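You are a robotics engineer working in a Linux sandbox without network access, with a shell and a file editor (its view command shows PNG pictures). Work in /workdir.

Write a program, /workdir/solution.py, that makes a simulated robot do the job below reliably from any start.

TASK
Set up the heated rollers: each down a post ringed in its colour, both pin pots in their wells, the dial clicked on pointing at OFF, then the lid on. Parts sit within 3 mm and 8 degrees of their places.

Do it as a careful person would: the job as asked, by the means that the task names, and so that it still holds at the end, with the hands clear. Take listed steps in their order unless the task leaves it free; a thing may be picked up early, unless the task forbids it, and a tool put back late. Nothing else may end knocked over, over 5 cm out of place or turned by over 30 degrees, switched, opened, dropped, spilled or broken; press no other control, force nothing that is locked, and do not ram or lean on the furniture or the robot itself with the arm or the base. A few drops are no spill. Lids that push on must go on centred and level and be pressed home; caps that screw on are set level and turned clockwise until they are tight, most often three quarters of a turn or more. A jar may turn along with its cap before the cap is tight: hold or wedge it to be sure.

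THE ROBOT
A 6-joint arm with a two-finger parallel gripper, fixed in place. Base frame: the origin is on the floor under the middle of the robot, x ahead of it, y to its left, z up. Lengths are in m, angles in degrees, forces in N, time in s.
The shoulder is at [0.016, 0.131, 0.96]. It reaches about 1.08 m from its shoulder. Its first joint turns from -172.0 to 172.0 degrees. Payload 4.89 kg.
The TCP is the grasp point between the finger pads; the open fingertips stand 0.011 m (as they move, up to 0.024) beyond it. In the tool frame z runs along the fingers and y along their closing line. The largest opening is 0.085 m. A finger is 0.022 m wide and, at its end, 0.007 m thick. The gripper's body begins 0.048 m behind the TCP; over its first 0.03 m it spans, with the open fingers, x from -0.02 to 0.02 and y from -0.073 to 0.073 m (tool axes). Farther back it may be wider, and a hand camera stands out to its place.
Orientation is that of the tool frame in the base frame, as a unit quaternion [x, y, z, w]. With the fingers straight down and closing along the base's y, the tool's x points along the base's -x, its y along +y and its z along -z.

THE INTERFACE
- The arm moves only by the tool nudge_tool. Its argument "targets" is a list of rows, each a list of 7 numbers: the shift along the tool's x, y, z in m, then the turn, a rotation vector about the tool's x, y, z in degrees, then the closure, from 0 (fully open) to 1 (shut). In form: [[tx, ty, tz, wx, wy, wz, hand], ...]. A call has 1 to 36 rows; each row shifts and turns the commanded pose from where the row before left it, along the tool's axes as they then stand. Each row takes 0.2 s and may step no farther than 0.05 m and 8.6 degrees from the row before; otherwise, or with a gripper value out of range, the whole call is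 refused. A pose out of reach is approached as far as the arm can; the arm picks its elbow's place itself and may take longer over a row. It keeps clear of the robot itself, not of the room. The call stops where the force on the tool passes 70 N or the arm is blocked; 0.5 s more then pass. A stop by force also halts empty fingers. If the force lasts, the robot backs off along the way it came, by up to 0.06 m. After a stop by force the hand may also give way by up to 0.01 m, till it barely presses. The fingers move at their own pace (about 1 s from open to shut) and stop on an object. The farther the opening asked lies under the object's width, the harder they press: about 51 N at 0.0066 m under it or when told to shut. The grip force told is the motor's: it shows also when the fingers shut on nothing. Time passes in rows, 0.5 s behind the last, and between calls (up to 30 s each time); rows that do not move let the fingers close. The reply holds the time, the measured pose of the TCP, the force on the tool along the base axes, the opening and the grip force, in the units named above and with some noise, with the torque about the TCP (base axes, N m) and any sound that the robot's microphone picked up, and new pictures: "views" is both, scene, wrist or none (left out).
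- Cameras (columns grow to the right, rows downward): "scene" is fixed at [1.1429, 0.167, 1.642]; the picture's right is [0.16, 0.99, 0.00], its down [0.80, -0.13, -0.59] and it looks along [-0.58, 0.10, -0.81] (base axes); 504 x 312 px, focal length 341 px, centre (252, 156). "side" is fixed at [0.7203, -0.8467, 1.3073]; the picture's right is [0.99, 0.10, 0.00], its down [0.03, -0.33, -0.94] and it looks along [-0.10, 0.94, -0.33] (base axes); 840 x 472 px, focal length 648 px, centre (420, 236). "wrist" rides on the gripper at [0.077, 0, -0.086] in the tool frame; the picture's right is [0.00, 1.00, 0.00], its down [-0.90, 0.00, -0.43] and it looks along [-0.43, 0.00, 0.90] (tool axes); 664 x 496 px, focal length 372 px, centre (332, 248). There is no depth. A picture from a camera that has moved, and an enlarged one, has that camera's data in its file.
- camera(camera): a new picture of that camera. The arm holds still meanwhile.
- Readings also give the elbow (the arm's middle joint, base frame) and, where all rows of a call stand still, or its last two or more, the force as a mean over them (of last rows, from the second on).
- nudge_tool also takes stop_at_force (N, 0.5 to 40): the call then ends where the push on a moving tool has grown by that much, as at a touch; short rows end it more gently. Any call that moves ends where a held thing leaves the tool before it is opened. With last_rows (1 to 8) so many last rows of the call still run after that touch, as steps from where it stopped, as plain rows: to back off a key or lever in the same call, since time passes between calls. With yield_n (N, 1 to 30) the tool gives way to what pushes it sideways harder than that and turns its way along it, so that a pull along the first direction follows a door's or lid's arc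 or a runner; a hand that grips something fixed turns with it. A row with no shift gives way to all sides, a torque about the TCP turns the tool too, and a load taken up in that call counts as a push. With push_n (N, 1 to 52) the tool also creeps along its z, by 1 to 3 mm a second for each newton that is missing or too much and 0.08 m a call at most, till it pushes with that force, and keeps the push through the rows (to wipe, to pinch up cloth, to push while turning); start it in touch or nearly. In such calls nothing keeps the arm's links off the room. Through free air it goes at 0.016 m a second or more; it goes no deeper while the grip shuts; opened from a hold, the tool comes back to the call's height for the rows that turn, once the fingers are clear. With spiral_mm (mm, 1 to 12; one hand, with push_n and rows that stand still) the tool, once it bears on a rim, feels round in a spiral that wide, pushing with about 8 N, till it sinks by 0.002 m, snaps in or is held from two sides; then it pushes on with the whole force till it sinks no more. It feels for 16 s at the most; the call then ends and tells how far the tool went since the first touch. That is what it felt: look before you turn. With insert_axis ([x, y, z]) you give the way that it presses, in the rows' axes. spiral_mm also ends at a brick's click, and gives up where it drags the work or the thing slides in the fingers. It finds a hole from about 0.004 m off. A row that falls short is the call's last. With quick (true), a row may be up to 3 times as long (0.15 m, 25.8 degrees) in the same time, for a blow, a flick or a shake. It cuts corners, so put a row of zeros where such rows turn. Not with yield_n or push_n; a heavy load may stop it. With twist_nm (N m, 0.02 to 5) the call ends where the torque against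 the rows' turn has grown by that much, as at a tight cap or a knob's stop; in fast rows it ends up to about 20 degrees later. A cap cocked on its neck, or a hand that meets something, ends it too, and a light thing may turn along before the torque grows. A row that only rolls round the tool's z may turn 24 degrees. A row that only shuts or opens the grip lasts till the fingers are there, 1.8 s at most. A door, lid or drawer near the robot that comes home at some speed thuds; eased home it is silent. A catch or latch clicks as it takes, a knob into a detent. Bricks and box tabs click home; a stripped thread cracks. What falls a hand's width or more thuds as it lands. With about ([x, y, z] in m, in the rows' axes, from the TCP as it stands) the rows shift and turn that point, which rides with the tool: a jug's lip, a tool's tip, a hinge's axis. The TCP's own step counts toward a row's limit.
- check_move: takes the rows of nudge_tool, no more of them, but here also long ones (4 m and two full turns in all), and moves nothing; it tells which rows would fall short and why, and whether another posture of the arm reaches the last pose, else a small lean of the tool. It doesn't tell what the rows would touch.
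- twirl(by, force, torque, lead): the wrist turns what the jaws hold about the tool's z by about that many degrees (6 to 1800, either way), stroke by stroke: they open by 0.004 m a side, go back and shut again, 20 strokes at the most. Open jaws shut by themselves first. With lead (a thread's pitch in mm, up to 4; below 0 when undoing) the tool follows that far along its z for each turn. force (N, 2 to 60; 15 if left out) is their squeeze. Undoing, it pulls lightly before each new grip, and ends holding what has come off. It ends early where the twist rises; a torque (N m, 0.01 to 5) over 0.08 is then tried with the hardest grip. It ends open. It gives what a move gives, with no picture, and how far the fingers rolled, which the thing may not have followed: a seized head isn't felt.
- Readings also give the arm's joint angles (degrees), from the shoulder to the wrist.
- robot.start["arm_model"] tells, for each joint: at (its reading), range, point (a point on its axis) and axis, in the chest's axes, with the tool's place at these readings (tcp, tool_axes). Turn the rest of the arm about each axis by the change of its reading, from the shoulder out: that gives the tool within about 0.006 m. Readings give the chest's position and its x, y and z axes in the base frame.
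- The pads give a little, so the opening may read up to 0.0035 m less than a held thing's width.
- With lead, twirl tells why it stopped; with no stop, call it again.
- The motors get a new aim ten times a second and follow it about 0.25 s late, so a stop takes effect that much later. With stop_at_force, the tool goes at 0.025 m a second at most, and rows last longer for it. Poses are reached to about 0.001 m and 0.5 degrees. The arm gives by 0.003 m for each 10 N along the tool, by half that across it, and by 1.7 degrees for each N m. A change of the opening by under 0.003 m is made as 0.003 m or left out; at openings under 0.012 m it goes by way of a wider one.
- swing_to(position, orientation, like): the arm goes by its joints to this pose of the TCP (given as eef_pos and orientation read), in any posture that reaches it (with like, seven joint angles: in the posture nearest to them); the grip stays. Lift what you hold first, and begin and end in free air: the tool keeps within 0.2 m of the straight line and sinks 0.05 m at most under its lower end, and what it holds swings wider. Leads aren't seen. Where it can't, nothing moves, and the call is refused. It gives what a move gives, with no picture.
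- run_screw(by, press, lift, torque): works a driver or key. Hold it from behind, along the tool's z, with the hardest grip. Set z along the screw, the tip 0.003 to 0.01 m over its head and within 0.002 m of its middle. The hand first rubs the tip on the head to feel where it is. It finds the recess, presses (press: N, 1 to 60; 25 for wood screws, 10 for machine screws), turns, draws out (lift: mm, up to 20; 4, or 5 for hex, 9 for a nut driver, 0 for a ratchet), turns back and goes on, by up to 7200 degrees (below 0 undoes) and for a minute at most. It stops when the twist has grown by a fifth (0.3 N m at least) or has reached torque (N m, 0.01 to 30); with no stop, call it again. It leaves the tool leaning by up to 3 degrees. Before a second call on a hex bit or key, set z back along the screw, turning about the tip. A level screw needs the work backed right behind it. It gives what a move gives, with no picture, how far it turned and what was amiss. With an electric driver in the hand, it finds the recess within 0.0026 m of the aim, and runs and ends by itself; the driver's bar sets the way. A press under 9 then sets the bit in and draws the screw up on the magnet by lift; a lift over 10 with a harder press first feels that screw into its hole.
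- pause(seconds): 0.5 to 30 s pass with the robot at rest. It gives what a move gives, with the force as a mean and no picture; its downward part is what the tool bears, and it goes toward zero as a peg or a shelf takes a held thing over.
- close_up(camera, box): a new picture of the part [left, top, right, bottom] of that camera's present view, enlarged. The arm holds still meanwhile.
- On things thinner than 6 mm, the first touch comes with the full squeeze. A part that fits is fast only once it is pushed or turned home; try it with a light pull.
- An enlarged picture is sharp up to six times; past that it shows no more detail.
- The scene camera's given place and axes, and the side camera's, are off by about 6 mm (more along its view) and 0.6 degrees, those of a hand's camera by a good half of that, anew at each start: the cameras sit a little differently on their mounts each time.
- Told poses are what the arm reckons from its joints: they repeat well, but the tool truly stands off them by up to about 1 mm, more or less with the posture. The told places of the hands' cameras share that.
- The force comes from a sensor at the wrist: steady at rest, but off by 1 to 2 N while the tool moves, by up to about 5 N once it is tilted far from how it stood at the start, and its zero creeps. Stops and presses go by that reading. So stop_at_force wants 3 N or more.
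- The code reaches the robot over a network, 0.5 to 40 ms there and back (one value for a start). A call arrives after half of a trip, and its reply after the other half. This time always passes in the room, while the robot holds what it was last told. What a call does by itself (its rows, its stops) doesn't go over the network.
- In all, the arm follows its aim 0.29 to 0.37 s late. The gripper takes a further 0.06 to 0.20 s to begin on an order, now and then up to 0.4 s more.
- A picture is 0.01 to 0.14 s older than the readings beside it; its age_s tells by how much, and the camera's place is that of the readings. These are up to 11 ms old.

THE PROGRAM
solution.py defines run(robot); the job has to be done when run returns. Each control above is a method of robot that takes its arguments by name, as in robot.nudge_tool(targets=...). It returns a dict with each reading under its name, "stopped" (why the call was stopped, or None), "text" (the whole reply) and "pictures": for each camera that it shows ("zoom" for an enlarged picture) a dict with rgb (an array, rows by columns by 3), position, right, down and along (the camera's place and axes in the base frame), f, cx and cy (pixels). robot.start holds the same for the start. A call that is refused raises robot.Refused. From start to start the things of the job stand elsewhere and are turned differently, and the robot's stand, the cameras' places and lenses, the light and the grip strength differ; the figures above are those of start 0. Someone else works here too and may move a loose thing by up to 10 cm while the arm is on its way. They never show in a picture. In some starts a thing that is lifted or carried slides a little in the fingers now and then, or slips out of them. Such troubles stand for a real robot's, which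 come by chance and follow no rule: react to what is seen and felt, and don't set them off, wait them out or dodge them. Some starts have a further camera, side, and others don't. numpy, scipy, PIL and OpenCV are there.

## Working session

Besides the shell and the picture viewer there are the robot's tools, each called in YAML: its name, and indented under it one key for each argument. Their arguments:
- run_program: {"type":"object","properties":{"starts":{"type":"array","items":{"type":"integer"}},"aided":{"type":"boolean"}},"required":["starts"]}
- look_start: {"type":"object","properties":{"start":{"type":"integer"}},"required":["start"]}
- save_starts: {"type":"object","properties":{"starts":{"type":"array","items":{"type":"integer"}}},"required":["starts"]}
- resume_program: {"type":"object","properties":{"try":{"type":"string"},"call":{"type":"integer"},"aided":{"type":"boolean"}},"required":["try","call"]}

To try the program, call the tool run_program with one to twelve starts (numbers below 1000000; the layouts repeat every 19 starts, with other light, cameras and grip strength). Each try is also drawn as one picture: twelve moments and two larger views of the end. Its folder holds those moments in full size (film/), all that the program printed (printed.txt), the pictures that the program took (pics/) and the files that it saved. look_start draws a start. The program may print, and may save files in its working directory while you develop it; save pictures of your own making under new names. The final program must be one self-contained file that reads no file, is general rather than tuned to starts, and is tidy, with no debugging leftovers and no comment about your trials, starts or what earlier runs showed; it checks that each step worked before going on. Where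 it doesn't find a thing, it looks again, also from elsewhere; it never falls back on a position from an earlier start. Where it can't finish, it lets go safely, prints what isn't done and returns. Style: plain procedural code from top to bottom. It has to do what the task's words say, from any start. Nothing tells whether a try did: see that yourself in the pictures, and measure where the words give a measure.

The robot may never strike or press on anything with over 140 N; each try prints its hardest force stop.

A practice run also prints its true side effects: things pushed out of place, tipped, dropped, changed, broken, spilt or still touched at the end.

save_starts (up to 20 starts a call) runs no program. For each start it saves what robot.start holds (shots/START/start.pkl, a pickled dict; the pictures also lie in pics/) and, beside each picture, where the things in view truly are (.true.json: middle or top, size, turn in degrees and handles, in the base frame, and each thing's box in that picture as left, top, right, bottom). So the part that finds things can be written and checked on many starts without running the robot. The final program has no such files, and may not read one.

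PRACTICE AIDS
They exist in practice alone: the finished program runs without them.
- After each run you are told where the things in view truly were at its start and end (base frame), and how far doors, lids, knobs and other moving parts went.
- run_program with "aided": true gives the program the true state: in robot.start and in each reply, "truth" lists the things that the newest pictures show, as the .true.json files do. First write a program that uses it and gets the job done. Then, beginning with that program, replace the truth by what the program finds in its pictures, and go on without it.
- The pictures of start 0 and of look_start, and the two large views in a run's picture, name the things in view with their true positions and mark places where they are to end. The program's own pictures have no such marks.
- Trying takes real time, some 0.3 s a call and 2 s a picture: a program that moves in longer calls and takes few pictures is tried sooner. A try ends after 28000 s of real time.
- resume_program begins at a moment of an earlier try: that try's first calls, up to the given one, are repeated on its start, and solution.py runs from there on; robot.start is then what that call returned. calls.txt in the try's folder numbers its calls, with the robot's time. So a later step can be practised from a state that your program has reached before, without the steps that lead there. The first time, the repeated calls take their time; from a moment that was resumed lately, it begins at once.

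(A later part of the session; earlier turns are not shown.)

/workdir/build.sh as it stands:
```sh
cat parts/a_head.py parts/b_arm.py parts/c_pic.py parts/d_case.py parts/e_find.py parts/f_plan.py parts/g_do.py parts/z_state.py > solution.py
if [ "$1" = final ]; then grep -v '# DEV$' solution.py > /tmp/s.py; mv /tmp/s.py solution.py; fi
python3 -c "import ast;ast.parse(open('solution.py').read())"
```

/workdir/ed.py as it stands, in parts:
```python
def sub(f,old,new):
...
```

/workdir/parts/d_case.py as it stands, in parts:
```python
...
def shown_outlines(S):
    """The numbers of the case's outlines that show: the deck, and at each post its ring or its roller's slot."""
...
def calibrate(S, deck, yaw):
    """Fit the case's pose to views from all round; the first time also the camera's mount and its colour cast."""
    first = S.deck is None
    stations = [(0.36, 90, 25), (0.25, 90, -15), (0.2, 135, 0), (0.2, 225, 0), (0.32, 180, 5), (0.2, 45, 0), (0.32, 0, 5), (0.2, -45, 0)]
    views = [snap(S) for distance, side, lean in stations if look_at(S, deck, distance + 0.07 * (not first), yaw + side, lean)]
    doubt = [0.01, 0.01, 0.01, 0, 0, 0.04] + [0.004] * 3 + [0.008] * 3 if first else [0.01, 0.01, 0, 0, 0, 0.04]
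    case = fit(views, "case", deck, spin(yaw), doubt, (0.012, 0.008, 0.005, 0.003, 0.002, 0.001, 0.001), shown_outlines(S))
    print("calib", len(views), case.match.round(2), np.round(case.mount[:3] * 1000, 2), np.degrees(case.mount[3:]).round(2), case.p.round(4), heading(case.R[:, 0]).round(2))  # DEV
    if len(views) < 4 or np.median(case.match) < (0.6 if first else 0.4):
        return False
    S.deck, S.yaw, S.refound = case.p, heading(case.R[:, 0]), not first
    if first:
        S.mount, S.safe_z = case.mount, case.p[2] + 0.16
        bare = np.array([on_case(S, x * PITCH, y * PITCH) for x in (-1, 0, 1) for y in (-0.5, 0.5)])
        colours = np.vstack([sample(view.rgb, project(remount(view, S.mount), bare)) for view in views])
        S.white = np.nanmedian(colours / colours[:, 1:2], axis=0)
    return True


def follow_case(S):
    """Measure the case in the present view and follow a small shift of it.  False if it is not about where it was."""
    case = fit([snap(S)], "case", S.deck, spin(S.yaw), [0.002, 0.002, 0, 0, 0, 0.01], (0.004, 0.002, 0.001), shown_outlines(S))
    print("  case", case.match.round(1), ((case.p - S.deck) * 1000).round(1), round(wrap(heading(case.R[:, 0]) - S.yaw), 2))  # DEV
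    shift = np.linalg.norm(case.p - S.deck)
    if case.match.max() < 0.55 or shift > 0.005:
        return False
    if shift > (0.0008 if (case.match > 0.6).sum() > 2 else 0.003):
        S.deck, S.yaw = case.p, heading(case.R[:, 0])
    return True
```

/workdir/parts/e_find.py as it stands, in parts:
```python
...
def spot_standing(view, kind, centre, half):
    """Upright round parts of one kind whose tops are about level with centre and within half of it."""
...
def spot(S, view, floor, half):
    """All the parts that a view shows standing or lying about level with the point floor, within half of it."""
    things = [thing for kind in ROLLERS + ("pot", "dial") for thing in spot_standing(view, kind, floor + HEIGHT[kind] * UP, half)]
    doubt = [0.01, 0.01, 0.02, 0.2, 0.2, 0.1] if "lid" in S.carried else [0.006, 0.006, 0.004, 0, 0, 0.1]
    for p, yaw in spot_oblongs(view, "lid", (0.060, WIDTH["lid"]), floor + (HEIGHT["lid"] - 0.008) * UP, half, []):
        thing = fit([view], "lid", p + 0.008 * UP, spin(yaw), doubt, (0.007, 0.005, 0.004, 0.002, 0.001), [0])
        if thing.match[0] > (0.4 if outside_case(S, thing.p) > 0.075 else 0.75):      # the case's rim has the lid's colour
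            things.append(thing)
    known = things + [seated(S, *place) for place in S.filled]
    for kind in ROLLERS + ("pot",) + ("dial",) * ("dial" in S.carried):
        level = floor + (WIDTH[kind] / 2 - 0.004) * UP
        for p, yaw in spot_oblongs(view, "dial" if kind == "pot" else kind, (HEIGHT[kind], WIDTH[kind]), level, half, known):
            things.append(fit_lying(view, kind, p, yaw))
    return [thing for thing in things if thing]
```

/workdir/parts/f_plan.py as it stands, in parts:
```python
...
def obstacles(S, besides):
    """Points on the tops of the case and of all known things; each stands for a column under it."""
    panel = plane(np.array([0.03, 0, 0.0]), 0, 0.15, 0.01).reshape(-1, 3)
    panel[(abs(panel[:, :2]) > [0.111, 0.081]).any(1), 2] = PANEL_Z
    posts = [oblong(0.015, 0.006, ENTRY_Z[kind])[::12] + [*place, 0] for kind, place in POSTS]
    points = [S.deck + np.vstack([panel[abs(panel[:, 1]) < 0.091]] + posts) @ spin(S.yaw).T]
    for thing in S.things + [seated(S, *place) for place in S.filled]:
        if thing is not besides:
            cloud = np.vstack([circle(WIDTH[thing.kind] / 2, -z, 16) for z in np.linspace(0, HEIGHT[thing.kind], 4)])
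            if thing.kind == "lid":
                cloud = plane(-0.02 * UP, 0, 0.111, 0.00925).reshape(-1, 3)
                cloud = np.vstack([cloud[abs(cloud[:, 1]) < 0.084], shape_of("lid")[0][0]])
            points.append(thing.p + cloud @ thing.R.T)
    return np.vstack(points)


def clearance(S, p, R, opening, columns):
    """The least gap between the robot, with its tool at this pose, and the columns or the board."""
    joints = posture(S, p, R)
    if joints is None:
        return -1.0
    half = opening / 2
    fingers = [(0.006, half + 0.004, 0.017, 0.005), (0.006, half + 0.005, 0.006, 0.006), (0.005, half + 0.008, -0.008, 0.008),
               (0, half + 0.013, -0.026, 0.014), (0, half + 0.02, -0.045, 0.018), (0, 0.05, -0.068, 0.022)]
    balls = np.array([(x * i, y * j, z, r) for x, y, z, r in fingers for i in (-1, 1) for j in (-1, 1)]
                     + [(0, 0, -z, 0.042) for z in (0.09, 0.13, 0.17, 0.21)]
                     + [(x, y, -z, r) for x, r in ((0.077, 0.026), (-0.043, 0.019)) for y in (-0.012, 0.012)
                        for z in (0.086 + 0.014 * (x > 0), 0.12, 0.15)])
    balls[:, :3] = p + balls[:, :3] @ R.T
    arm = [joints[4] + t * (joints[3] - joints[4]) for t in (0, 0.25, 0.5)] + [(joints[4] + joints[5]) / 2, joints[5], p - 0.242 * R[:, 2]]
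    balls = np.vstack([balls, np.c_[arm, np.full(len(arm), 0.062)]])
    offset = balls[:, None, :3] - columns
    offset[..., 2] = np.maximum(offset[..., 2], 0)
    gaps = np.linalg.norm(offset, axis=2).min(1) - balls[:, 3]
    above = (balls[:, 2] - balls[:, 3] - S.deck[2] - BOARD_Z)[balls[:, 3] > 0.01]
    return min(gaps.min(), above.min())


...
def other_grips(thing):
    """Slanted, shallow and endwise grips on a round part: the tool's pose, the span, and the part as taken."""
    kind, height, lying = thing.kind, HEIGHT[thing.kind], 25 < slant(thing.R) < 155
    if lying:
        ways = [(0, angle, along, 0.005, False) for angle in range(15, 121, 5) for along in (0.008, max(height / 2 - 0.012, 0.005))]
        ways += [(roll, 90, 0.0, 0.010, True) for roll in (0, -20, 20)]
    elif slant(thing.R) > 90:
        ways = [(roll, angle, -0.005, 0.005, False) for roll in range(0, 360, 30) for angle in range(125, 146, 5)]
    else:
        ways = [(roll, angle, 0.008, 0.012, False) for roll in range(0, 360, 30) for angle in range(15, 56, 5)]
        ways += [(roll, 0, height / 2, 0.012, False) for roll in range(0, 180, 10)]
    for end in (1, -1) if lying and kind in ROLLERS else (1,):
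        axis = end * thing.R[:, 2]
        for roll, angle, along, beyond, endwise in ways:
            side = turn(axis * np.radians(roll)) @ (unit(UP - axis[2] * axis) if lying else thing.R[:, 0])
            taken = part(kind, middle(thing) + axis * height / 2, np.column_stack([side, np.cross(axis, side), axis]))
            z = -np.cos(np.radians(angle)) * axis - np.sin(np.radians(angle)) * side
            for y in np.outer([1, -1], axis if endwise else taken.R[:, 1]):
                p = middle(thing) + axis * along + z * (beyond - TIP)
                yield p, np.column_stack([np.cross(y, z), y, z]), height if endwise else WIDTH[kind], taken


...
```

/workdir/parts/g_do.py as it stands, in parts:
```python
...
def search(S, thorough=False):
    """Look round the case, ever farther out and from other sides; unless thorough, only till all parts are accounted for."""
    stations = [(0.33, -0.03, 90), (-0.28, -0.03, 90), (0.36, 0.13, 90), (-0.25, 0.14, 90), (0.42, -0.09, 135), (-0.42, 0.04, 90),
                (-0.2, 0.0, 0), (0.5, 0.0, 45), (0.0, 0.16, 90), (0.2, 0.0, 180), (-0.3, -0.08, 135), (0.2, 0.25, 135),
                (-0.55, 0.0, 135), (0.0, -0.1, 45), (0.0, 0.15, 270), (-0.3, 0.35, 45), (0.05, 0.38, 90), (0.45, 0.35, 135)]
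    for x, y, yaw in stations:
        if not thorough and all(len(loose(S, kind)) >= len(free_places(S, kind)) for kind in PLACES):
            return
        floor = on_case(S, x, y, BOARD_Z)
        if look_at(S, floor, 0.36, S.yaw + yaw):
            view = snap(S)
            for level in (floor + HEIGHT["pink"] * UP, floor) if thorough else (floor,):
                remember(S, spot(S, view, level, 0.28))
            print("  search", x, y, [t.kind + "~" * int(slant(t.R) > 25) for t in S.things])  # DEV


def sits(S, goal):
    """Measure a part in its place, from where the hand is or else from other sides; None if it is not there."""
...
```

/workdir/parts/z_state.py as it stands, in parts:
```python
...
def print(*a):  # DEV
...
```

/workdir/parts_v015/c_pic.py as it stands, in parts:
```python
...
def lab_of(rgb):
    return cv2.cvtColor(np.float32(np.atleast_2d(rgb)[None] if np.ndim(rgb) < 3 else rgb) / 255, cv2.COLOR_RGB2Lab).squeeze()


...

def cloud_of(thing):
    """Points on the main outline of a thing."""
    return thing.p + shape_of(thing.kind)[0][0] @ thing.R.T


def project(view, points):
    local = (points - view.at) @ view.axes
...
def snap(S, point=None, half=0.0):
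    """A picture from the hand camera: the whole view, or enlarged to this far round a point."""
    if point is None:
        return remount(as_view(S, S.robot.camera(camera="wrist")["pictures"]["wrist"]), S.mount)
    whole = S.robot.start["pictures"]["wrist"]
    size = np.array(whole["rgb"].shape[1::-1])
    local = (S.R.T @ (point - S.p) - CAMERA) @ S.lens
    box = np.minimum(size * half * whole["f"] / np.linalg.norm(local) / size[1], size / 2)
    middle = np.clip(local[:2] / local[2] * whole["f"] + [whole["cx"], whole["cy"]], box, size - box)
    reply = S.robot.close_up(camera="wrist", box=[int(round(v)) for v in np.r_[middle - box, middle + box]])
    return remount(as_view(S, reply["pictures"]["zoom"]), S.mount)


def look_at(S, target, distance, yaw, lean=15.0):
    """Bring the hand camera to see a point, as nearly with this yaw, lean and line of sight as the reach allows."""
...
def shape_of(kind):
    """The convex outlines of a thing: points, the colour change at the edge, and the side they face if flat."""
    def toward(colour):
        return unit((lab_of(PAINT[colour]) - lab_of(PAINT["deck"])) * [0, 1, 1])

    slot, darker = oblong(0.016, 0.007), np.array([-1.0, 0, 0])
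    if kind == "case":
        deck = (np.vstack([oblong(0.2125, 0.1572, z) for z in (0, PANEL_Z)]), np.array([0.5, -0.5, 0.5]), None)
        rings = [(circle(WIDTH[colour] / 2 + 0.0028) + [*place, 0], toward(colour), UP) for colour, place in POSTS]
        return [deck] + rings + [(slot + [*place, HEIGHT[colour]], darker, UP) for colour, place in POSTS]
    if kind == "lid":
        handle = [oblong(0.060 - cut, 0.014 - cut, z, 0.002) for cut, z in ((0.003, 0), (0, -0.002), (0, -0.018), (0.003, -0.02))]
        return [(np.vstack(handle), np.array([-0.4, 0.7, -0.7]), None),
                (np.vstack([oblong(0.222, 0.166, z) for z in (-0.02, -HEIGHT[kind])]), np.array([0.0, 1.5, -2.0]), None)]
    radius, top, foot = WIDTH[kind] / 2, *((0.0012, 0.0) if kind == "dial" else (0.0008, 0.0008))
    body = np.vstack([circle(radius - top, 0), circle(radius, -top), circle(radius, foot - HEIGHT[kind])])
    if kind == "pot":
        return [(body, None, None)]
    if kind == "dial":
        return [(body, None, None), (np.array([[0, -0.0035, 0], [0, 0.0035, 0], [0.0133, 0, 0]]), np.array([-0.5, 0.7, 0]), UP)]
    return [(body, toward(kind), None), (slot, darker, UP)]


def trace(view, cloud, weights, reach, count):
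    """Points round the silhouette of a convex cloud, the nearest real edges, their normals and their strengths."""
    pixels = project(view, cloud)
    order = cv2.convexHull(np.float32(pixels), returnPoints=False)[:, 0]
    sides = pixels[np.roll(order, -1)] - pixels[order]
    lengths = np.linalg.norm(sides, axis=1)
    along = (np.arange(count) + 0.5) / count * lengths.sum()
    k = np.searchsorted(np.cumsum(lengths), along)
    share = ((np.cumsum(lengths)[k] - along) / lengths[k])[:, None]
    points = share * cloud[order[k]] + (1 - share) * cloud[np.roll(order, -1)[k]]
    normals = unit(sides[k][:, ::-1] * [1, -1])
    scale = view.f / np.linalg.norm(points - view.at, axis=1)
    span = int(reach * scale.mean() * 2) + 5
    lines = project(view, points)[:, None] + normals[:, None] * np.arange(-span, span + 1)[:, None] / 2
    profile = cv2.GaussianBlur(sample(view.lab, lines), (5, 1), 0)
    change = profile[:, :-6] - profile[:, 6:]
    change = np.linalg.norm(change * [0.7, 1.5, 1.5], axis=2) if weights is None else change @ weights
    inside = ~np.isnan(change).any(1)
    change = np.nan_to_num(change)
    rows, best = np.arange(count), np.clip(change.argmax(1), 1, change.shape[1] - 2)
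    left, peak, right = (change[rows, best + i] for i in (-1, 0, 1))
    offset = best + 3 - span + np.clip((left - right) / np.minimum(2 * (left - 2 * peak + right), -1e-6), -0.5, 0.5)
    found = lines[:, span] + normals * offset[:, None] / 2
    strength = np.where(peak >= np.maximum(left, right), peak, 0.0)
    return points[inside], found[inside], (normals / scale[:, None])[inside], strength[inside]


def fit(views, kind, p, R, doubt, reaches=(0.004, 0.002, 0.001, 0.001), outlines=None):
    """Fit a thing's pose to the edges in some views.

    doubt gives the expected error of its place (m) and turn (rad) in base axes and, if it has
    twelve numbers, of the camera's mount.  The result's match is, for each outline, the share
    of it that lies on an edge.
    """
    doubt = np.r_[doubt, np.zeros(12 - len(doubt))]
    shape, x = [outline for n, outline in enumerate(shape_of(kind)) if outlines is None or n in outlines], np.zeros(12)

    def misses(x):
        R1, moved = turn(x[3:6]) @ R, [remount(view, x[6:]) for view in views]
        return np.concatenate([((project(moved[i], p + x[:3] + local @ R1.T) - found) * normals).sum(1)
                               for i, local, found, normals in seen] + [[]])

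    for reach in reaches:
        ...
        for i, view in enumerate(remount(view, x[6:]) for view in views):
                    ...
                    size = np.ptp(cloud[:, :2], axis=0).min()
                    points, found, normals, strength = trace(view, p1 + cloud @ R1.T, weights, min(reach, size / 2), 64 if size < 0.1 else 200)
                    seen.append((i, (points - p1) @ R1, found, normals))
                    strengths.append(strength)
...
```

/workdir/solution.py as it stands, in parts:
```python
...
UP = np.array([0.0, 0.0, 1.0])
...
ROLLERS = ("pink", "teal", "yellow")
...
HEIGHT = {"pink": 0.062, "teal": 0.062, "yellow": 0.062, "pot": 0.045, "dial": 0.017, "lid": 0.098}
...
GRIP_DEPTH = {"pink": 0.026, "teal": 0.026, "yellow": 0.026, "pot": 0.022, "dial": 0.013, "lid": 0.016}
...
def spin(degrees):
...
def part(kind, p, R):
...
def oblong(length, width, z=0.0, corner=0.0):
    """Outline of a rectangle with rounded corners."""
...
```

```bash
cd /workdir && sed -n 780,1150p solution.py
```

```text
    """Measure a part in its place, from where the hand is or else from other sides; None if it is not there."""
    kind = goal.kind
    for yaw in (None, 90, 0, 200):
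        if yaw is None or look_at(S, goal.p, 0.28 if kind == "lid" else 0.2, S.yaw + yaw):
            view = snap(S, goal.p, 0.15 if kind == "lid" else 0.04)
            turned = mark_yaw(view, kind, goal.p, goal.R) if kind == "dial" else 0.0
            seen = fit([view], kind, goal.p, goal.R @ spin(turned or 0.0), [0.001, 0.001, 0.004, 0, 0, 0.1 * (kind != "pot")])
            if seen.match.min() > 0.5 and seen.match.max() > 0.65 and np.linalg.norm(seen.p - goal.p) < 0.004:
                return seen
    return None


def review(S):
    """Look over the case: which places are truly filled, and what lies loose on it."""
    if look_at(S, on_case(S, 0.03, 0), 0.32, S.yaw + 90) and not follow_case(S):
        find_case(S)
    deck = on_case(S, 0.03, 0)
    for yaw in (90, 0):
        if look_at(S, deck, 0.32, S.yaw + yaw):
            view = snap(S)
            seen = spot(S, view, deck, 0.18)
            for kind in () if "lid" in S.carried else ROLLERS + ("pot",):
                for place in PLACES[kind]:
                    goal = seated(S, kind, place)
                    shown = any(thing.kind == kind and np.linalg.norm(thing.p - goal.p) < 0.01 for thing in seen)
                    if shown != ((kind, place) in S.filled):
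                        S.filled = [old for old in S.filled if old != (kind, place)] + [(kind, place)] * (sits(S, goal) is not None)
            remember(S, spot(S, view, deck + 0.05 * UP, 0.18) + seen)


def take_stock(S, thorough=False):
    """Forget where the loose parts were and look for them all afresh."""
    S.things = []
    clear_hand(S)
    review(S)
    search(S, thorough)


def find_arrow(S, dial):
    """Look at the ends of a lying dial and take the one with the arrow for its top.  Tells whether there is one."""
    for _ in range(2):
        if look_at(S, dial.p, 0.24, heading(-dial.R[:, 2]), -15):
            if mark_yaw(snap(S, dial.p, 0.04), "dial", dial.p, dial.R) is not None:
                return True
        flip(dial)
    return False


def measure_askew(S, thing, views, distance, half):
    """Add views from two more sides and fit all of a part's pose to them."""
    views += [snap(S, middle(thing), half) for side in (20, 160) if look_at(S, middle(thing), distance, S.yaw + side, -10)]
    sight, doubt = unit(thing.p - views[0].at), [0.01, 0.01, 0.015, 0.4, 0.4, 0.4]
    fits = [fit(views, thing.kind, thing.p + depth * sight, thing.R, doubt, (0.012, 0.008, 0.005, 0.003, 0.002, 0.001), [0])
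            for depth in (0, -0.02, 0.02)]
    best = max(fits, key=lambda new: new.match[0])
    return fit(views, "lid", best.p, best.R, [0.002] * 3 + [0.05] * 3, (0.008, 0.004, 0.002, 0.001)) if thing.kind == "lid" else best


def inspect(S, thing):
    """Look at a known part from close by and measure it afresh; None if it is not there."""
    kind, centre, floor = thing.kind, middle(thing), foot_of(thing)
    distance, half = (0.32, 0.15) if kind == "lid" else (0.24, 0.055)
    if outside_case(S, centre) > 0.075 and floor[2] < S.deck[2]:
        floor[2] = S.deck[2] + BOARD_Z
    if kind != "lid":
        forget(S, thing)
    for side in (0, 45):
        if look_at(S, centre, distance, S.yaw + 90 + side):
            remember(S, spot(S, snap(S), floor, 0.15))
        near = [new for new in loose(S, kind) if kind == "lid" or np.linalg.norm(middle(new) - centre) < 0.03]
        if near:
            break
    else:
        return None
    thing = near[0]
    views = [snap(S, middle(thing), half)]
    if slant(thing.R) > 25 or kind == "lid" and kind in S.carried:
        new = measure_askew(S, thing, views, distance + 0.02, half + 0.01)
    else:
        new = fit(views, kind, thing.p, thing.R, [0.003, 0.003, 0.005, 0, 0, 0.1 * (kind != "pot")])
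    thing.p, thing.R, thing.views = new.p, new.R, views
    lying = kind != "lid" and 25 < slant(new.R) < 155
    if new.match.mean() < (0.65 if lying else 0.5) or (lying and kind == "dial" and not find_arrow(S, thing)):
        forget(S, thing)
        return None
    return thing


# ---------------------------------------------------------------- handling

def holding(S):
    return abs(S.reply["width"] - S.span) < 0.005 and S.reply["grip_force"] > 5


def let_go(S):
    """Open just enough to clear the part and draw back along the fingers."""
    set_jaws(S, S.span + 0.008)
    nudge(S, [np.zeros(6)])
    move(S, (S.p - 0.045 * S.R[:, 2], S.R), step=0.015, settle=0)


def clear_hand(S):
    """Put down by touch whatever is still held, rise to the travelling height and open."""
    if holding(S):
        move(S, (np.r_[S.p[:2], S.deck[2] + BOARD_Z], S.R), step=0.004, stop_at_force=8)
        let_go(S)
    move(S, (np.r_[S.p[:2], max(S.p[2], S.safe_z)], S.R))
    set_jaws(S, OPEN)


def hand_view(S, held):
    """A picture of the held part, with the camera's pose in the tool frame."""
    view = snap(S) if held.kind == "lid" else snap(S, S.p + S.R @ middle(held), 0.042)
    view.at, view.axes = (view.at - S.p) @ S.R, S.R.T @ view.axes
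    return view


def grasp(S, thing, p, R, span, outlines=None):
    """Feel the way in to this pose and grip.  Gives the part's pose in the tool frame, or None."""
    kind, S.span = thing.kind, span
    S.carried.add(kind)
    move(S, (p, R), step=0.004, stop_at_force=6)
    if np.linalg.norm(S.p - p) < 0.003:
        set_jaws(S, span - 0.007)
        nudge(S, [np.zeros(6)] * 2)
    if holding(S):
        held = part(kind, (thing.p - S.p) @ S.R, S.R.T @ thing.R)
        doubt = [0.002, 0.002, 0, 0.005, 0.005, 0.1 * (kind != "pot")] if outlines is None else [0.002] * 3 + [0.05] * 3
        view = hand_view(S, held)
        seen = fit([view], kind, held.p, held.R, doubt, outlines=outlines)
        seen.outlines = outlines
        if seen.match[0] > 0.25:
            return seen
    let_go(S)
    return None


def has_slid(seen, held):
    return np.linalg.norm(cloud_of(seen) - cloud_of(held), axis=1).max() > 0.003 or angle_between(seen, held) > 2


def follow_slide(S, held):
    """Look at the held part and, if it has slid, put its pose right.  Tells whether it is still there."""
    kind = held.kind
    if not holding(S):
        return False
    marked = held.outlines is None and kind != "pot"
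    view, doubt = hand_view(S, held), [0.002, 0.001, 0.003, 0.02, 0.05, 0.1 * marked]
    seen = fit([view], kind, held.p, held.R, doubt, outlines=held.outlines)
    if has_slid(seen, held) or seen.match.min() < 0.55:
        guesses = [part(kind, held.p + [0, 0, sunk], held.R @ spin(yaw)) for sunk in np.arange(-0.006, GRIP_DEPTH[kind], 0.006)
                   for yaw in ((0, -12, 12) if marked and kind != "lid" else (0,))]
        for _ in range(3):
            guesses = [fit([view], kind, guess.p, guess.R, doubt, outlines=held.outlines) for guess in guesses]
        seen = max(guesses + [seen], key=lambda guess: guess.match.mean() - 0.06 * has_slid(guess, held))
    if has_slid(seen, held) and seen.match.mean() > 0.55:
        held.p, held.R = seen.p, seen.R
    return True


def carrying(goal, held, lift):
    """The tool's pose that holds the part this far above the goal's pose."""
    R = goal.R @ held.R.T
    return goal.p + lift * UP - R @ held.p, R


def gap_to(S, goal, held):
    """How far the held part is above the goal's pose."""
    return (S.p + S.R @ held.p - goal.p)[2]


def carry(S, held, goal):
    """Lift the part clear of all that stands on the way and bring it over the goal.  Tells whether it got there."""
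    lift = carrying_height(S, held.kind, S.p, goal.p) - (goal.p[2] - HEIGHT[held.kind])
    p, R = carrying(goal, held, lift)
    raised = np.r_[S.p[:2], p[2] + 0.14 * np.sin(np.radians(slant(S.R @ held.R)))]      # a tilted lid hangs lower
    stopped = move(S, (S.p + 0.02 * UP, S.R), step=0.01, settle=0) or move(S, (raised, S.R), (p, R), step=0.03)
    return not stopped and holding(S)


def lower(S, held, goal, start, end):
    """Line the part up over the goal and lower it by touch between these heights.  Tells whether it is still held."""
    if not follow_slide(S, held):
        return False
    if not (move(S, carrying(goal, held, start + 0.004), step=0.012) or move(S, carrying(goal, held, start))):
        move(S, carrying(goal, held, end), step=0.003, stop_at_force=8)
    return holding(S)


def insert(S, held, goal):
    """Lower the part into its place, feeling for the way in if it catches.  The dial is left short of its click."""
    kind = held.kind
    start = HEIGHT["pink"] + 0.016 if kind == "lid" else ENTRY_Z[kind] - SEAT_Z[kind] + 0.006
    end, enough = (0.003, 0.005) if kind == "dial" else (-0.004, 0.003)
    for twist in (0, 0, 9, -9) if kind in ROLLERS else (0, 0, 0):
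        lower(S, held, part(kind, goal.p, goal.R @ spin(twist)), start, end)
        if gap_to(S, goal, held) > enough and follow_slide(S, held) and gap_to(S, goal, held) > enough:
            push(S, 10, spiral_mm=3)
        if not holding(S) or gap_to(S, goal, held) < enough:
            return holding(S)
        move(S, (S.p + (start + 0.012 - gap_to(S, goal, held)) * UP, S.R), step=0.008)
    return False


def set_down(S, held, goal):
    """Put the held part down at the goal that it hangs over."""
    if lower(S, held, goal, 0.025, -0.015):
        let_go(S)
        S.things.append(goal)
        return True
    return False


def rescue(S, thing):
    """Bring a lying, far or hemmed-in part to a clear spot within easy reach.  False if it was dropped."""
    plan = plan_rescue(S, thing)
    if plan is None:
        return True
    set_jaws(S, plan.span + plan.play)
    if travel(S, plan.p - 0.055 * plan.R[:, 2], plan.R):
        return True
    still = fit([snap(S, middle(thing), 0.055)], thing.kind, thing.p, thing.R, [0.001] * 3 + [0.02] * 3, (0.002, 0.001), [0])
    held = grasp(S, plan.taken, plan.p, plan.R, plan.span, [0]) if still.match[0] > 0.4 else None
    if held is None:
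        return True
    forget(S, thing)
    if not move(S, (S.p + 0.03 * UP, S.R), step=0.01, settle=0):
        travel(S, *carrying(plan.goal, held, 0.03), step=0.03)
    return set_down(S, held, plan.goal)


def pick(S, thing, grip):
    """Take an upright part from above.  Gives its pose in the tool frame, or None."""
    kind = thing.kind
    p, R = grip_pose(thing, grip)
    set_jaws(S, WIDTH[kind] + 0.014)
    if travel(S, p - (GRIP_DEPTH[kind] + 0.025) * R[:, 2], R):
        return None
    view = snap(S) if kind == "lid" else snap(S, middle(thing), 0.045)
    new = fit([view] + thing.views, kind, thing.p, thing.R, [0.003, 0.003, 0.006, 0, 0, 0.1 * (kind != "pot")])
    still = fit([view], kind, new.p, new.R, [0.0005, 0.0005, 0, 0, 0, 0], (0.001,))
    if still.match[0] < 0.45:
        return None
    thing.p, thing.R = new.p, new.R
    p, R = grip_pose(thing, grip)
    move(S, (p - (GRIP_DEPTH[kind] + 0.006) * R[:, 2], R), step=0.015, settle=0)
    return grasp(S, thing, p, R, WIDTH[kind])


def press_dial(S, goal, R):
    """Press the dial on with the tips of the shut fingers, harder and harder till it clicks."""
    move(S, (S.p + 0.02 * UP, S.R))
    set_jaws(S, 0.0)
    if not travel(S, goal.p + (TIP + 0.014) * UP, R):
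        move(S, (goal.p + (TIP - 0.003) * UP, R), step=0.002, stop_at_force=5)
        for force in (20, 35, 52):
            if not S.clicked:
                push(S, force)
    move(S, (S.p + 0.03 * UP, S.R), step=0.01)
    set_jaws(S, WIDTH["dial"] + 0.008)


def put_in(S, thing, place, grip, yaw):
    """Bring an upright part into its place and check it there.  False if track of it was lost."""
    kind, held = thing.kind, pick(S, thing, grip)
    if held is None:
        return True
    forget(S, thing)
    if kind == "lid":
        S.safe_z = S.deck[2] + 0.22      # clear of the lid even if it should fall onto the rollers
    elif outside_case(S, thing.p) > 0.03 and foot_of(thing)[2] < S.deck[2] + BOARD_Z + 0.01:
        S.spots.append(foot_of(thing))
    S.clicked = False
    arrived = carry(S, held, seated(S, kind, place, yaw)) and (follow_case(S) or S.refound)
    goal, S.refound = seated(S, kind, place, yaw), False
    if not (arrived and insert(S, held, goal)):
        if holding(S):
            if carry(S, held, thing):
                set_down(S, held, thing)
            clear_hand(S)
            find_case(S)
        return False
    if kind == "lid":
        push(S, 20)
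    let_go(S)
    R, seen = S.R, sits(S, goal)
    if kind == "dial" and seen and angle_between(seen, goal) < 4:
        press_dial(S, goal, R)
        seen = sits(S, goal)
    if seen is None:
        return False
    if kind == "dial" and not (S.clicked and angle_between(seen, goal) < 6):
        S.things.append(seen)
    else:
        S.filled.append((kind, place))
    return True


def awkwardness(S, thing, tried):
    """The order of taking parts: those tried least; then those on the case, the upright, the reachable and the near."""
    return (sum(np.linalg.norm(thing.p - p) < 0.03 for p in tried), outside_case(S, middle(thing)) > 0, slant(thing.R) > 25,
            posture(S, *grip_pose(thing, 45 - heading(thing.R[:, 0]))) is None, np.linalg.norm(thing.p - S.base))


def set_up(S, kinds):
    """Bring all parts of these kinds into their places.  Tells whether that worked."""
    tried, searches = [], 0
    for _ in range(10 + 3 * sum(len(PLACES[kind]) for kind in kinds)):
        if not any(free_places(S, kind) for kind in kinds):
            return True
        wanted = [thing for kind in kinds if free_places(S, kind) for thing in loose(S, kind)]
        if not wanted:
            if searches == 3:
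                break
            searches += 1
            if searches == 1:
                search(S)
            else:
                take_stock(S, thorough=True)
            continue
        thing = min(wanted, key=lambda thing: awkwardness(S, thing, tried))
        thing = inspect(S, thing)
        if thing is None:
            continue
        searches, place = 0, free_places(S, thing.kind)[0]
        plan = plan_pick(S, thing, place) if slant(thing.R) < (50 if thing.kind == "lid" else 25) else None
        in_order = put_in(S, thing, place, *plan) if plan else thing.kind == "lid" or rescue(S, thing)
        if (thing.kind, place) not in S.filled:
            tried.append(thing.p)
        if not in_order:
            take_stock(S)
    return not any(free_places(S, kind) for kind in kinds)


def new_state(robot):
    S = SimpleNamespace(robot=robot, closure=0.0, span=0.0, clicked=False, mount=np.zeros(6), white=np.ones(3),
                        deck=None, yaw=0.0, refound=False, things=[], filled=[], spots=[], carried=set())
    note(S, robot.start)
    S.base = chain(S, robot.start["joint angles"])[0][0]
    S.lens = S.R.T @ as_view(S, robot.start["pictures"]["wrist"]).axes
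    S.safe_z = S.p[2]
    return S


def work(S):
    """Rollers, pots and dial; the lid goes on only once a fresh look shows them all in their places."""
    if not find_case(S):
        print("The roller case was not found.")
        return
    search(S)
    for _ in range(3):
        if not all([set_up(S, kinds) for kinds in (ROLLERS, ("pot",), ("dial",))]):
            return
        review(S)
        if not any(free_places(S, kind) for kind in PLACES if kind != "lid"):
            set_up(S, ("lid",))
            return


def run(robot):
    S = new_state(robot)
    try:
        work(S)
    except robot.Refused as refusal:
        print("A call was refused:", refusal)
    clear_hand(S)
    missing = [f"{len(free_places(S, kind))} x {kind}" for kind in PLACES if free_places(S, kind)]
    print("Not in place: " + ", ".join(missing) if missing else "The heated rollers are set up.")
```

```bash
cd /workdir && awk 'length>125{print FILENAME":"FNR": "length}' parts/*.py; grep -n 'DEV' parts/*.py | cut -c1-170; cat ed.py; cat t30.py | head -30; cat summ.sh
```

```text
parts/b_arm.py:55: 180
parts/b_arm.py:90: 135
parts/c_pic.py:88: 130
parts/c_pic.py:96: 128
parts/c_pic.py:148: 143
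parts/d_case.py:59: 137
parts/d_case.py:60: 127
parts/d_case.py:63: 180
parts/d_case.py:77: 127
parts/d_case.py:78: 131
parts/e_find.py:52: 128
parts/e_find.py:113: 130
parts/f_plan.py:25: 126
parts/f_plan.py:32: 139
parts/f_plan.py:78: 132
parts/g_do.py:38: 130
parts/g_do.py:59: 126
parts/g_do.py:60: 152
parts/g_do.py:81: 132
parts/g_do.py:83: 132
parts/g_do.py:113: 133
parts/g_do.py:139: 131
parts/g_do.py:192: 144
parts/g_do.py:213: 133
parts/g_do.py:215: 127
parts/g_do.py:220: 179
parts/g_do.py:255: 132
parts/g_do.py:291: 176
parts/g_do.py:351: 181
parts/b_arm.py:51:    S.drop = getattr(S, "drop", 0) - 1  # DEV
parts/b_arm.py:52:    if S.drop == 0:  # DEV
parts/b_arm.py:53:        at = int(np.random.default_rng(int(S.reply["time"] * 10)).uniform(0, 1) * len(rows))  # DEV
parts/b_arm.py:54:        if DROP_AT: at = int(DROP_AT.pop(0) * len(rows))  # DEV
parts/b_arm.py:55:        note(S, S.robot.nudge_tool(targets=[[float(v) for v in row] + [S.closure - 0.25 * (i >= at)] for i, row in enumerate(list(rows[:at + 2]) + [np.z
parts/b_arm.py:56:        print("  INDUCED DROP", at, len(rows), in_case(S, S.p).round(3)); S.closure -= 0.25  # DEV
parts/b_arm.py:57:        return "dropped"  # DEV
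parts/b_arm.py:90:    print("  push", force, options, S.p.round(4), S.reply["force"], S.reply.get("heard"), S.reply["text"].split("\n")[-1][:250])  # DEV
parts/d_case.py:63:    print("calib", len(views), case.match.round(2), np.round(case.mount[:3] * 1000, 2), np.degrees(case.mount[3:]).round(2), case.p.round(4), heading(c
parts/d_case.py:78:    print("  case", case.match.round(1), ((case.p - S.deck) * 1000).round(1), round(wrap(heading(case.R[:, 0]) - S.yaw), 2))  # DEV
parts/e_find.py:52:            print("   cand", kind, p.round(3), round(best, 2), thing.match.round(2), thing.p.round(4)) if DEBUG else None  # DEV
parts/e_find.py:106:    thing.cap = cap_side(view, thing)  # DEV
parts/g_do.py:49:            print("  search", x, y, [t.kind + "~" * int(slant(t.R) > 25) for t in S.things])  # DEV
parts/g_do.py:60:            print("  sits", kind, yaw, seen.match.round(2), ((seen.p - goal.p) * 1000).round(1), np.degrees(turn_of(seen.R @ goal.R.T)).round(1))  # DEV
parts/g_do.py:80:                        print("  review doubts", kind, place, shown)  # DEV
parts/g_do.py:83:            print("  review", len(S.filled), [(t.kind, in_case(S, middle(t)).round(3), round(slant(t.R))) for t in S.things])  # DEV
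parts/g_do.py:99:                print("  arrow seen", dial.R[:, 2].round(2))  # DEV
parts/g_do.py:100:                if FLIP: FLIP.pop(); flip(dial)  # DEV
parts/g_do.py:131:        print("  not there")  # DEV
parts/g_do.py:139:    print("  inspect", kind, new.match.round(2), middle(new).round(4), slant(new.R).round(1), heading(new.R[:, 0]).round(1))  # DEV
parts/g_do.py:185:        print("  grip", S.reply["width"], S.reply["grip_force"], S.reply["force"])  # DEV
parts/g_do.py:191:        keep("hand", view, held, seen, S.reply["time"], S.reply["width"])  # DEV
parts/g_do.py:192:        print("  hand", seen.match.round(2), (seen.p * 1000).round(1), np.degrees(turn_of(seen.R @ held.R.T)).round(1), S.reply["width"])  # DEV
parts/g_do.py:196:    print("  grasp failed", (S.p - p).round(4), S.reply["stopped"], S.reply["width"])  # DEV
parts/g_do.py:213:    print("  hand", seen.match.round(2), ((seen.p - held.p) * 1000).round(1), np.degrees(turn_of(seen.R @ held.R.T)).round(1))  # DEV
parts/g_do.py:220:        print("  hand again", seen.match.round(2), ((seen.p - held.p) * 1000).round(1), np.degrees(turn_of(seen.R @ held.R.T)).round(1), "SLID" * int(ha
parts/g_do.py:221:    keep("hand", view, part(kind, held.p, held.R), seen, S.reply["time"], S.reply["width"])  # DEV
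parts/g_do.py:243:    S.count = getattr(S, "count", 0) + 1; S.drop = 2 if S.count in DROPS else 0  # DEV
parts/g_do.py:245:    print("  STOPPED", S.reply["stopped"], S.p.round(3), S.reply.get("heard")) if stopped else None  # DEV
parts/g_do.py:255:    print("  down", round(gap_to(S, goal, held) * 1000, 1), bool(S.reply["stopped"]), S.reply["force"], S.reply.get("heard"))  # DEV
parts/g_do.py:264:    goal = part(kind, goal.p + OFFSET(kind), goal.R)  # DEV
parts/g_do.py:269:            print("  after spiral", ((S.p + S.R @ held.p - goal.p) * 1000).round(1), S.reply["force"])  # DEV
parts/g_do.py:289:        print("  no plan"); dump(S, "noplan", thing)  # DEV
parts/g_do.py:291:    print("  rescue", plan.upright, plan.span, plan.play, (plan.R[:, 2] @ spin(S.yaw)).round(2), (plan.R[:, 0] @ spin(S.yaw)).round(2), in_case(S, plan.
parts/g_do.py:296:    print("  still", still.match.round(2))  # DEV
parts/g_do.py:316:    print("  above", new.match.round(2), still.match.round(2), middle(new).round(4), heading(new.R[:, 0]).round(1))  # DEV
parts/g_do.py:331:        print("  touch dial", ((S.p - goal.p - TIP * UP) * 1000).round(1), S.clicked)  # DEV
parts/g_do.py:335:    print("  pressed", ((S.p - goal.p - TIP * UP) * 1000).round(1), S.clicked)  # DEV
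parts/g_do.py:351:    if len(S.filled) in SHIFT and len(S.filled) != getattr(S, "shifted", -1): S.shifted = len(S.filled); S.deck = S.deck + [0.05, -0.03, 0]; S.yaw += 9;
parts/g_do.py:356:            print("  PUT BACK")  # DEV
parts/g_do.py:401:        print(thing.kind, middle(thing).round(3), round(S.reply["time"]))  # DEV
parts/g_do.py:411:            print("  TAKE STOCK")  # DEV
parts/z_state.py:1:DEBUG = False  # DEV
parts/z_state.py:2:def print(*a):  # DEV
parts/z_state.py:3:    open('log.txt', 'a').write(' '.join(str(v) for v in a) + '\n')  # DEV
parts/z_state.py:4:def keep(name, view, *more):  # DEV
parts/z_state.py:5:    import pickle  # DEV
parts/z_state.py:6:    small = SimpleNamespace(**{**vars(view), "rgb": np.uint8(np.clip(view.rgb, 0, 255)), "lab": None})  # DEV
parts/z_state.py:7:    pickle.dump((small, *more), open(name + ".pkl", "ab"))  # DEV
parts/z_state.py:8:def dump(S, name, *more):  # DEV
parts/z_state.py:9:    import pickle, copy  # DEV
parts/z_state.py:10:    T = copy.copy(S); T.robot = SimpleNamespace(start=S.robot.start)  # DEV
parts/z_state.py:11:    pickle.dump((T, *more), open(f"{name}_{round(S.reply['time'])}.pkl", "wb"))  # DEV
parts/z_state.py:12:FLIP = []  # DEV
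parts/z_state.py:13:DROP_AT = []  # DEV
parts/z_state.py:14:OFFSET = lambda kind: 0.0  # DEV
parts/z_state.py:15:DROPS = ()  # DEV
parts/z_state.py:16:SHIFT = ()  # DEV
parts/z_state.py:51:    __import__("builtins").print(missing, round(S.reply["time"]))  # DEV
def sub(f,old,new):
    f='/workdir/parts/'+f
    s=open(f).read(); assert s.count(old)==1,(f,old,s.count(old)); open(f,'w').write(s.replace(old,new))
def between(f,a,b,new):
    f='/workdir/parts/'+f
    s=open(f).read(); i=s.index(a); j=s.index(b,i+1) if b else len(s); open(f,'w').write(s[:i]+new+s[j:])
from t21 import *
for d in ('runs/012_start21','runs/012_start25'):
    S,F=pics(d)
    for f in F[:4]:
        v=view_of(S,f); floor=v.at+v.axes[:,2]*(.7675-v.at[2])/v.axes[2,2]
        T=spot(S,v,floor,.28); print(d,os.path.basename(f),[(t.kind,round(t.match[0],2)) for t in T])
# usage: summ.sh 012
for d in $(ls -d runs/$1_start* | sort -t t -k4 -n); do
 echo "$(basename $d): $(tail -1 $d/log.txt | cut -c1-60) | $(grep -o -E 'INDUCED|left the tool|STOPPED|SLID|PUT BACK|no plan|not there|grasp failed|after spiral|TAKE STOCK|  rescue [A-Za-z]*|refused' $d/log.txt | sort | uniq -c | tr -s ' ' | tr '\n' ',')"
done
```

```bash
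cd /workdir && cp -r parts parts_v022 && cat > tidy1.py <<'EOF'
from ed import *
sub('c_pic.py','''def cloud_of(thing):
    """Points on the main outline of a thing."""
    return thing.p + shape_of(thing.kind)[0][0] @ thing.R.T


''','')
sub('c_pic.py','''def trace(view, cloud''','''def cloud_of(thing):
    """Points on the main outline of a thing."""
    return thing.p + shape_of(thing.kind)[0][0] @ thing.R.T


def trace(view, cloud''')
sub('c_pic.py','''        handle = [oblong(0.060 - cut, 0.014 - cut, z, 0.002) for cut, z in ((0.003, 0), (0, -0.002), (0, -0.018), (0.003, -0.02))]
''','''        handle = [oblong(0.060 - cut, 0.014 - cut, z, 0.002)
                  for cut, z in ((0.003, 0), (0, -0.002), (0, -0.018), (0.003, -0.02))]
''')
sub('c_pic.py','''        return [(body, None, None), (np.array([[0, -0.0035, 0], [0, 0.0035, 0], [0.0133, 0, 0]]), np.array([-0.5, 0.7, 0]), UP)]
''','''        arrow = np.array([[0, -0.0035, 0], [0, 0.0035, 0], [0.0133, 0, 0]])
        return [(body, None, None), (arrow, np.array([-0.5, 0.7, 0]), UP)]
''')
sub('c_pic.py','''                    points, found, normals, strength = trace(view, p1 + cloud @ R1.T, weights, min(reach, size / 2), 64 if size < 0.1 else 200)
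''','''                    count = 64 if size < 0.1 else 200
                    points, found, normals, strength = trace(view, p1 + cloud @ R1.T, weights, min(reach, size / 2), count)
''')
sub('c_pic.py','''    shape, x = [outline for n, outline in enumerate(shape_of(kind)) if outlines is None or n in outlines], np.zeros(12)
''','''    shape = [outline for n, outline in enumerate(shape_of(kind)) if outlines is None or n in outlines]
    x = np.zeros(12)
''')
sub('c_pic.py','''    middle = np.clip(local[:2] / local[2] * whole["f"] + [whole["cx"], whole["cy"]], box, size - box)
    reply = S.robot.close_up(camera="wrist", box=[int(round(v)) for v in np.r_[middle - box, middle + box]])
''','''    pixel = np.clip(local[:2] / local[2] * whole["f"] + [whole["cx"], whole["cy"]], box, size - box)
    reply = S.robot.close_up(camera="wrist", box=[int(round(v)) for v in np.r_[pixel - box, pixel + box]])
''')
sub('c_pic.py','''    return cv2.cvtColor(np.float32(np.atleast_2d(rgb)[None] if np.ndim(rgb) < 3 else rgb) / 255, cv2.COLOR_RGB2Lab).squeeze()
''','''    image = np.float32(np.atleast_2d(rgb)[None] if np.ndim(rgb) < 3 else rgb)
    return cv2.cvtColor(image / 255, cv2.COLOR_RGB2Lab).squeeze()
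''')
sub('d_case.py','''    stations = [(0.36, 90, 25), (0.25, 90, -15), (0.2, 135, 0), (0.2, 225, 0), (0.32, 180, 5), (0.2, 45, 0), (0.32, 0, 5), (0.2, -45, 0)]
    views = [snap(S) for distance, side, lean in stations if look_at(S, deck, distance + 0.07 * (not first), yaw + side, lean)]
''','''    stations = [(0.36, 90, 25), (0.25, 90, -15), (0.2, 135, 0), (0.2, 225, 0),
                (0.32, 180, 5), (0.2, 45, 0), (0.32, 0, 5), (0.2, -45, 0)]
    farther = 0.0 if first else 0.07
    views = [snap(S) for distance, side, lean in stations if look_at(S, deck, distance + farther, yaw + side, lean)]
''')
sub('d_case.py','''    case = fit([snap(S)], "case", S.deck, spin(S.yaw), [0.002, 0.002, 0, 0, 0, 0.01], (0.004, 0.002, 0.001), shown_outlines(S))
''','''    doubt = [0.002, 0.002, 0, 0, 0, 0.01]
    case = fit([snap(S)], "case", S.deck, spin(S.yaw), doubt, (0.004, 0.002, 0.001), shown_outlines(S))
''')
sub('e_find.py','''    things = [thing for kind in ROLLERS + ("pot", "dial") for thing in spot_standing(view, kind, floor + HEIGHT[kind] * UP, half)]
''','''    things = [thing for kind in ROLLERS + ("pot", "dial")
              for thing in spot_standing(view, kind, floor + HEIGHT[kind] * UP, half)]
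''')
sub('f_plan.py','''    fingers = [(0.006, half + 0.004, 0.017, 0.005), (0.006, half + 0.005, 0.006, 0.006), (0.005, half + 0.008, -0.008, 0.008),
               (0, half + 0.013, -0.026, 0.014), (0, half + 0.02, -0.045, 0.018), (0, 0.05, -0.068, 0.022)]
''','''    fingers = [(0.006, half + 0.004, 0.017, 0.005), (0.006, half + 0.005, 0.006, 0.006),
               (0.005, half + 0.008, -0.008, 0.008), (0, half + 0.013, -0.026, 0.014),
               (0, half + 0.02, -0.045, 0.018), (0, 0.05, -0.068, 0.022)]
''')
sub('f_plan.py','''    arm = [joints[4] + t * (joints[3] - joints[4]) for t in (0, 0.25, 0.5)] + [(joints[4] + joints[5]) / 2, joints[5], p - 0.242 * R[:, 2]]
''','''    arm = [joints[4] + t * (joints[3] - joints[4]) for t in (0, 0.25, 0.5)]
    arm += [(joints[4] + joints[5]) / 2, joints[5], p - 0.242 * R[:, 2]]
''')
sub('f_plan.py','''        ways = [(0, angle, along, 0.005, False) for angle in range(15, 121, 5) for along in (0.008, max(height / 2 - 0.012, 0.005))]
''','''        ways = [(0, angle, along, 0.005, False)
                for angle in range(15, 121, 5) for along in (0.008, max(height / 2 - 0.012, 0.005))]
''')
sub('g_do.py','''    stations = [(0.33, -0.03, 90), (-0.28, -0.03, 90), (0.36, 0.13, 90), (-0.25, 0.14, 90), (0.42, -0.09, 135), (-0.42, 0.04, 90),
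                (-0.2, 0.0, 0), (0.5, 0.0, 45), (0.0, 0.16, 90), (0.2, 0.0, 180), (-0.3, -0.08, 135), (0.2, 0.25, 135),
                (-0.55, 0.0, 135), (0.0, -0.1, 45), (0.0, 0.15, 270), (-0.3, 0.35, 45), (0.05, 0.38, 90), (0.45, 0.35, 135)]
''','''    stations = [(0.33, -0.03, 90), (-0.28, -0.03, 90), (0.36, 0.13, 90), (-0.25, 0.14, 90), (0.42, -0.09, 135),
                (-0.42, 0.04, 90), (-0.2, 0.0, 0), (0.5, 0.0, 45), (0.0, 0.16, 90), (0.2, 0.0, 180),
                (-0.3, -0.08, 135), (0.2, 0.25, 135), (-0.55, 0.0, 135), (0.0, -0.1, 45), (0.0, 0.15, 270),
                (-0.3, 0.35, 45), (0.05, 0.38, 90), (0.45, 0.35, 135)]
''')
sub('g_do.py','''            seen = fit([view], kind, goal.p, goal.R @ spin(turned or 0.0), [0.001, 0.001, 0.004, 0, 0, 0.1 * (kind != "pot")])
''','''            doubt = [0.001, 0.001, 0.004, 0, 0, 0.1 * (kind != "pot")]
            seen = fit([view], kind, goal.p, goal.R @ spin(turned or 0.0), doubt)
''')
sub('g_do.py','''                        S.filled = [old for old in S.filled if old != (kind, place)] + [(kind, place)] * (sits(S, goal) is not None)
''','''                        S.filled = [old for old in S.filled if old != (kind, place)]
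                        if sits(S, goal):
                            S.filled.append((kind, place))
''')
sub('g_do.py','''    return fit(views, "lid", best.p, best.R, [0.002] * 3 + [0.05] * 3, (0.008, 0.004, 0.002, 0.001)) if thing.kind == "lid" else best
''','''    if thing.kind == "lid":
        return fit(views, "lid", best.p, best.R, [0.002] * 3 + [0.05] * 3, (0.008, 0.004, 0.002, 0.001))
    return best
''')
sub('g_do.py','''        guesses = [part(kind, held.p + [0, 0, sunk], held.R @ spin(yaw)) for sunk in np.arange(-0.006, GRIP_DEPTH[kind], 0.006)
''','''        guesses = [part(kind, held.p + [0, 0, sunk], held.R @ spin(yaw))
                   for sunk in np.arange(-0.006, GRIP_DEPTH[kind], 0.006)
''')
EOF
python3 tidy1.py && bash build.sh final && awk 'length>125{print FNR": "length": "$0}' solution.py; python3 - <<'EOF'
import ast,re
src=open('/workdir/solution.py').read()
t=ast.parse(src)
names=[n.name for n in t.body if isinstance(n,ast.FunctionDef)]+[x.id for n in t.body if isinstance(n,ast.Assign) for x in n.targets]
for n in names:
    if len(re.findall(r'\b'+n+r'\b',src))<2: print('unused',n)
# unused locals / args
for f in ast.walk(t):
    if isinstance(f,ast.FunctionDef):
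        st={n.id for n in ast.walk(f) if isinstance(n,ast.Name) and isinstance(n.ctx,ast.Store)}|{a.arg for a in f.args.args}
        ld={n.id for n in ast.walk(f) if isinstance(n,ast.Name) and isinstance(n.ctx,ast.Load)}
        u=st-ld-{'_'}
        if u: print(f.name,u)
        sh=st&set(names)
        if sh: print('shadow',f.name,sh)
EOF
```

```text
(no output)
```

```bash
cd /workdir && bash build.sh && timeout 500 python3 t30.py && grep -c DEV solution.py
```

```text
runs/012_start21 023_wrist.png [('teal', np.float64(0.8))]
runs/012_start21 026_wrist.png [('pink', np.float64(0.98)), ('pink', np.float64(1.0)), ('teal', np.float64(0.97)), ('teal', np.float64(0.97)), ('yellow', np.float64(1.0)), ('pot', np.float64(0.85)), ('dial', np.float64(0.66)), ('pink', np.float64(1.0))]
runs/012_start21 029_wrist.png [('pink', np.float64(0.97)), ('teal', np.float64(0.97)), ('teal', np.float64(0.88)), ('pot', np.float64(0.9)), ('lid', np.float64(0.53))]
runs/012_start21 032_wrist.png [('teal', np.float64(0.98)), ('teal', np.float64(0.97)), ('yellow', np.float64(0.97)), ('pink', np.float64(1.0))]
runs/012_start25 023_wrist.png [('dial', np.float64(0.62))]
runs/012_start25 026_wrist.png [('pink', np.float64(1.0)), ('pink', np.float64(1.0)), ('teal', np.float64(1.0)), ('teal', np.float64(1.0)), ('yellow', np.float64(0.95)), ('pot', np.float64(0.95)), ('dial', np.float64(0.83)), ('pink', np.float64(1.0))]
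runs/012_start25 029_wrist.png [('pink', np.float64(0.94)), ('teal', np.float64(0.89)), ('teal', np.float64(1.0)), ('yellow', np.float64(0.97)), ('lid', np.float64(1.0))]
runs/012_start25 032_wrist.png [('pink', np.float64(0.92)), ('pink', np.float64(0.97)), ('teal', np.float64(0.98)), ('teal', np.float64(0.98)), ('pink', np.float64(0.98))]
59
```

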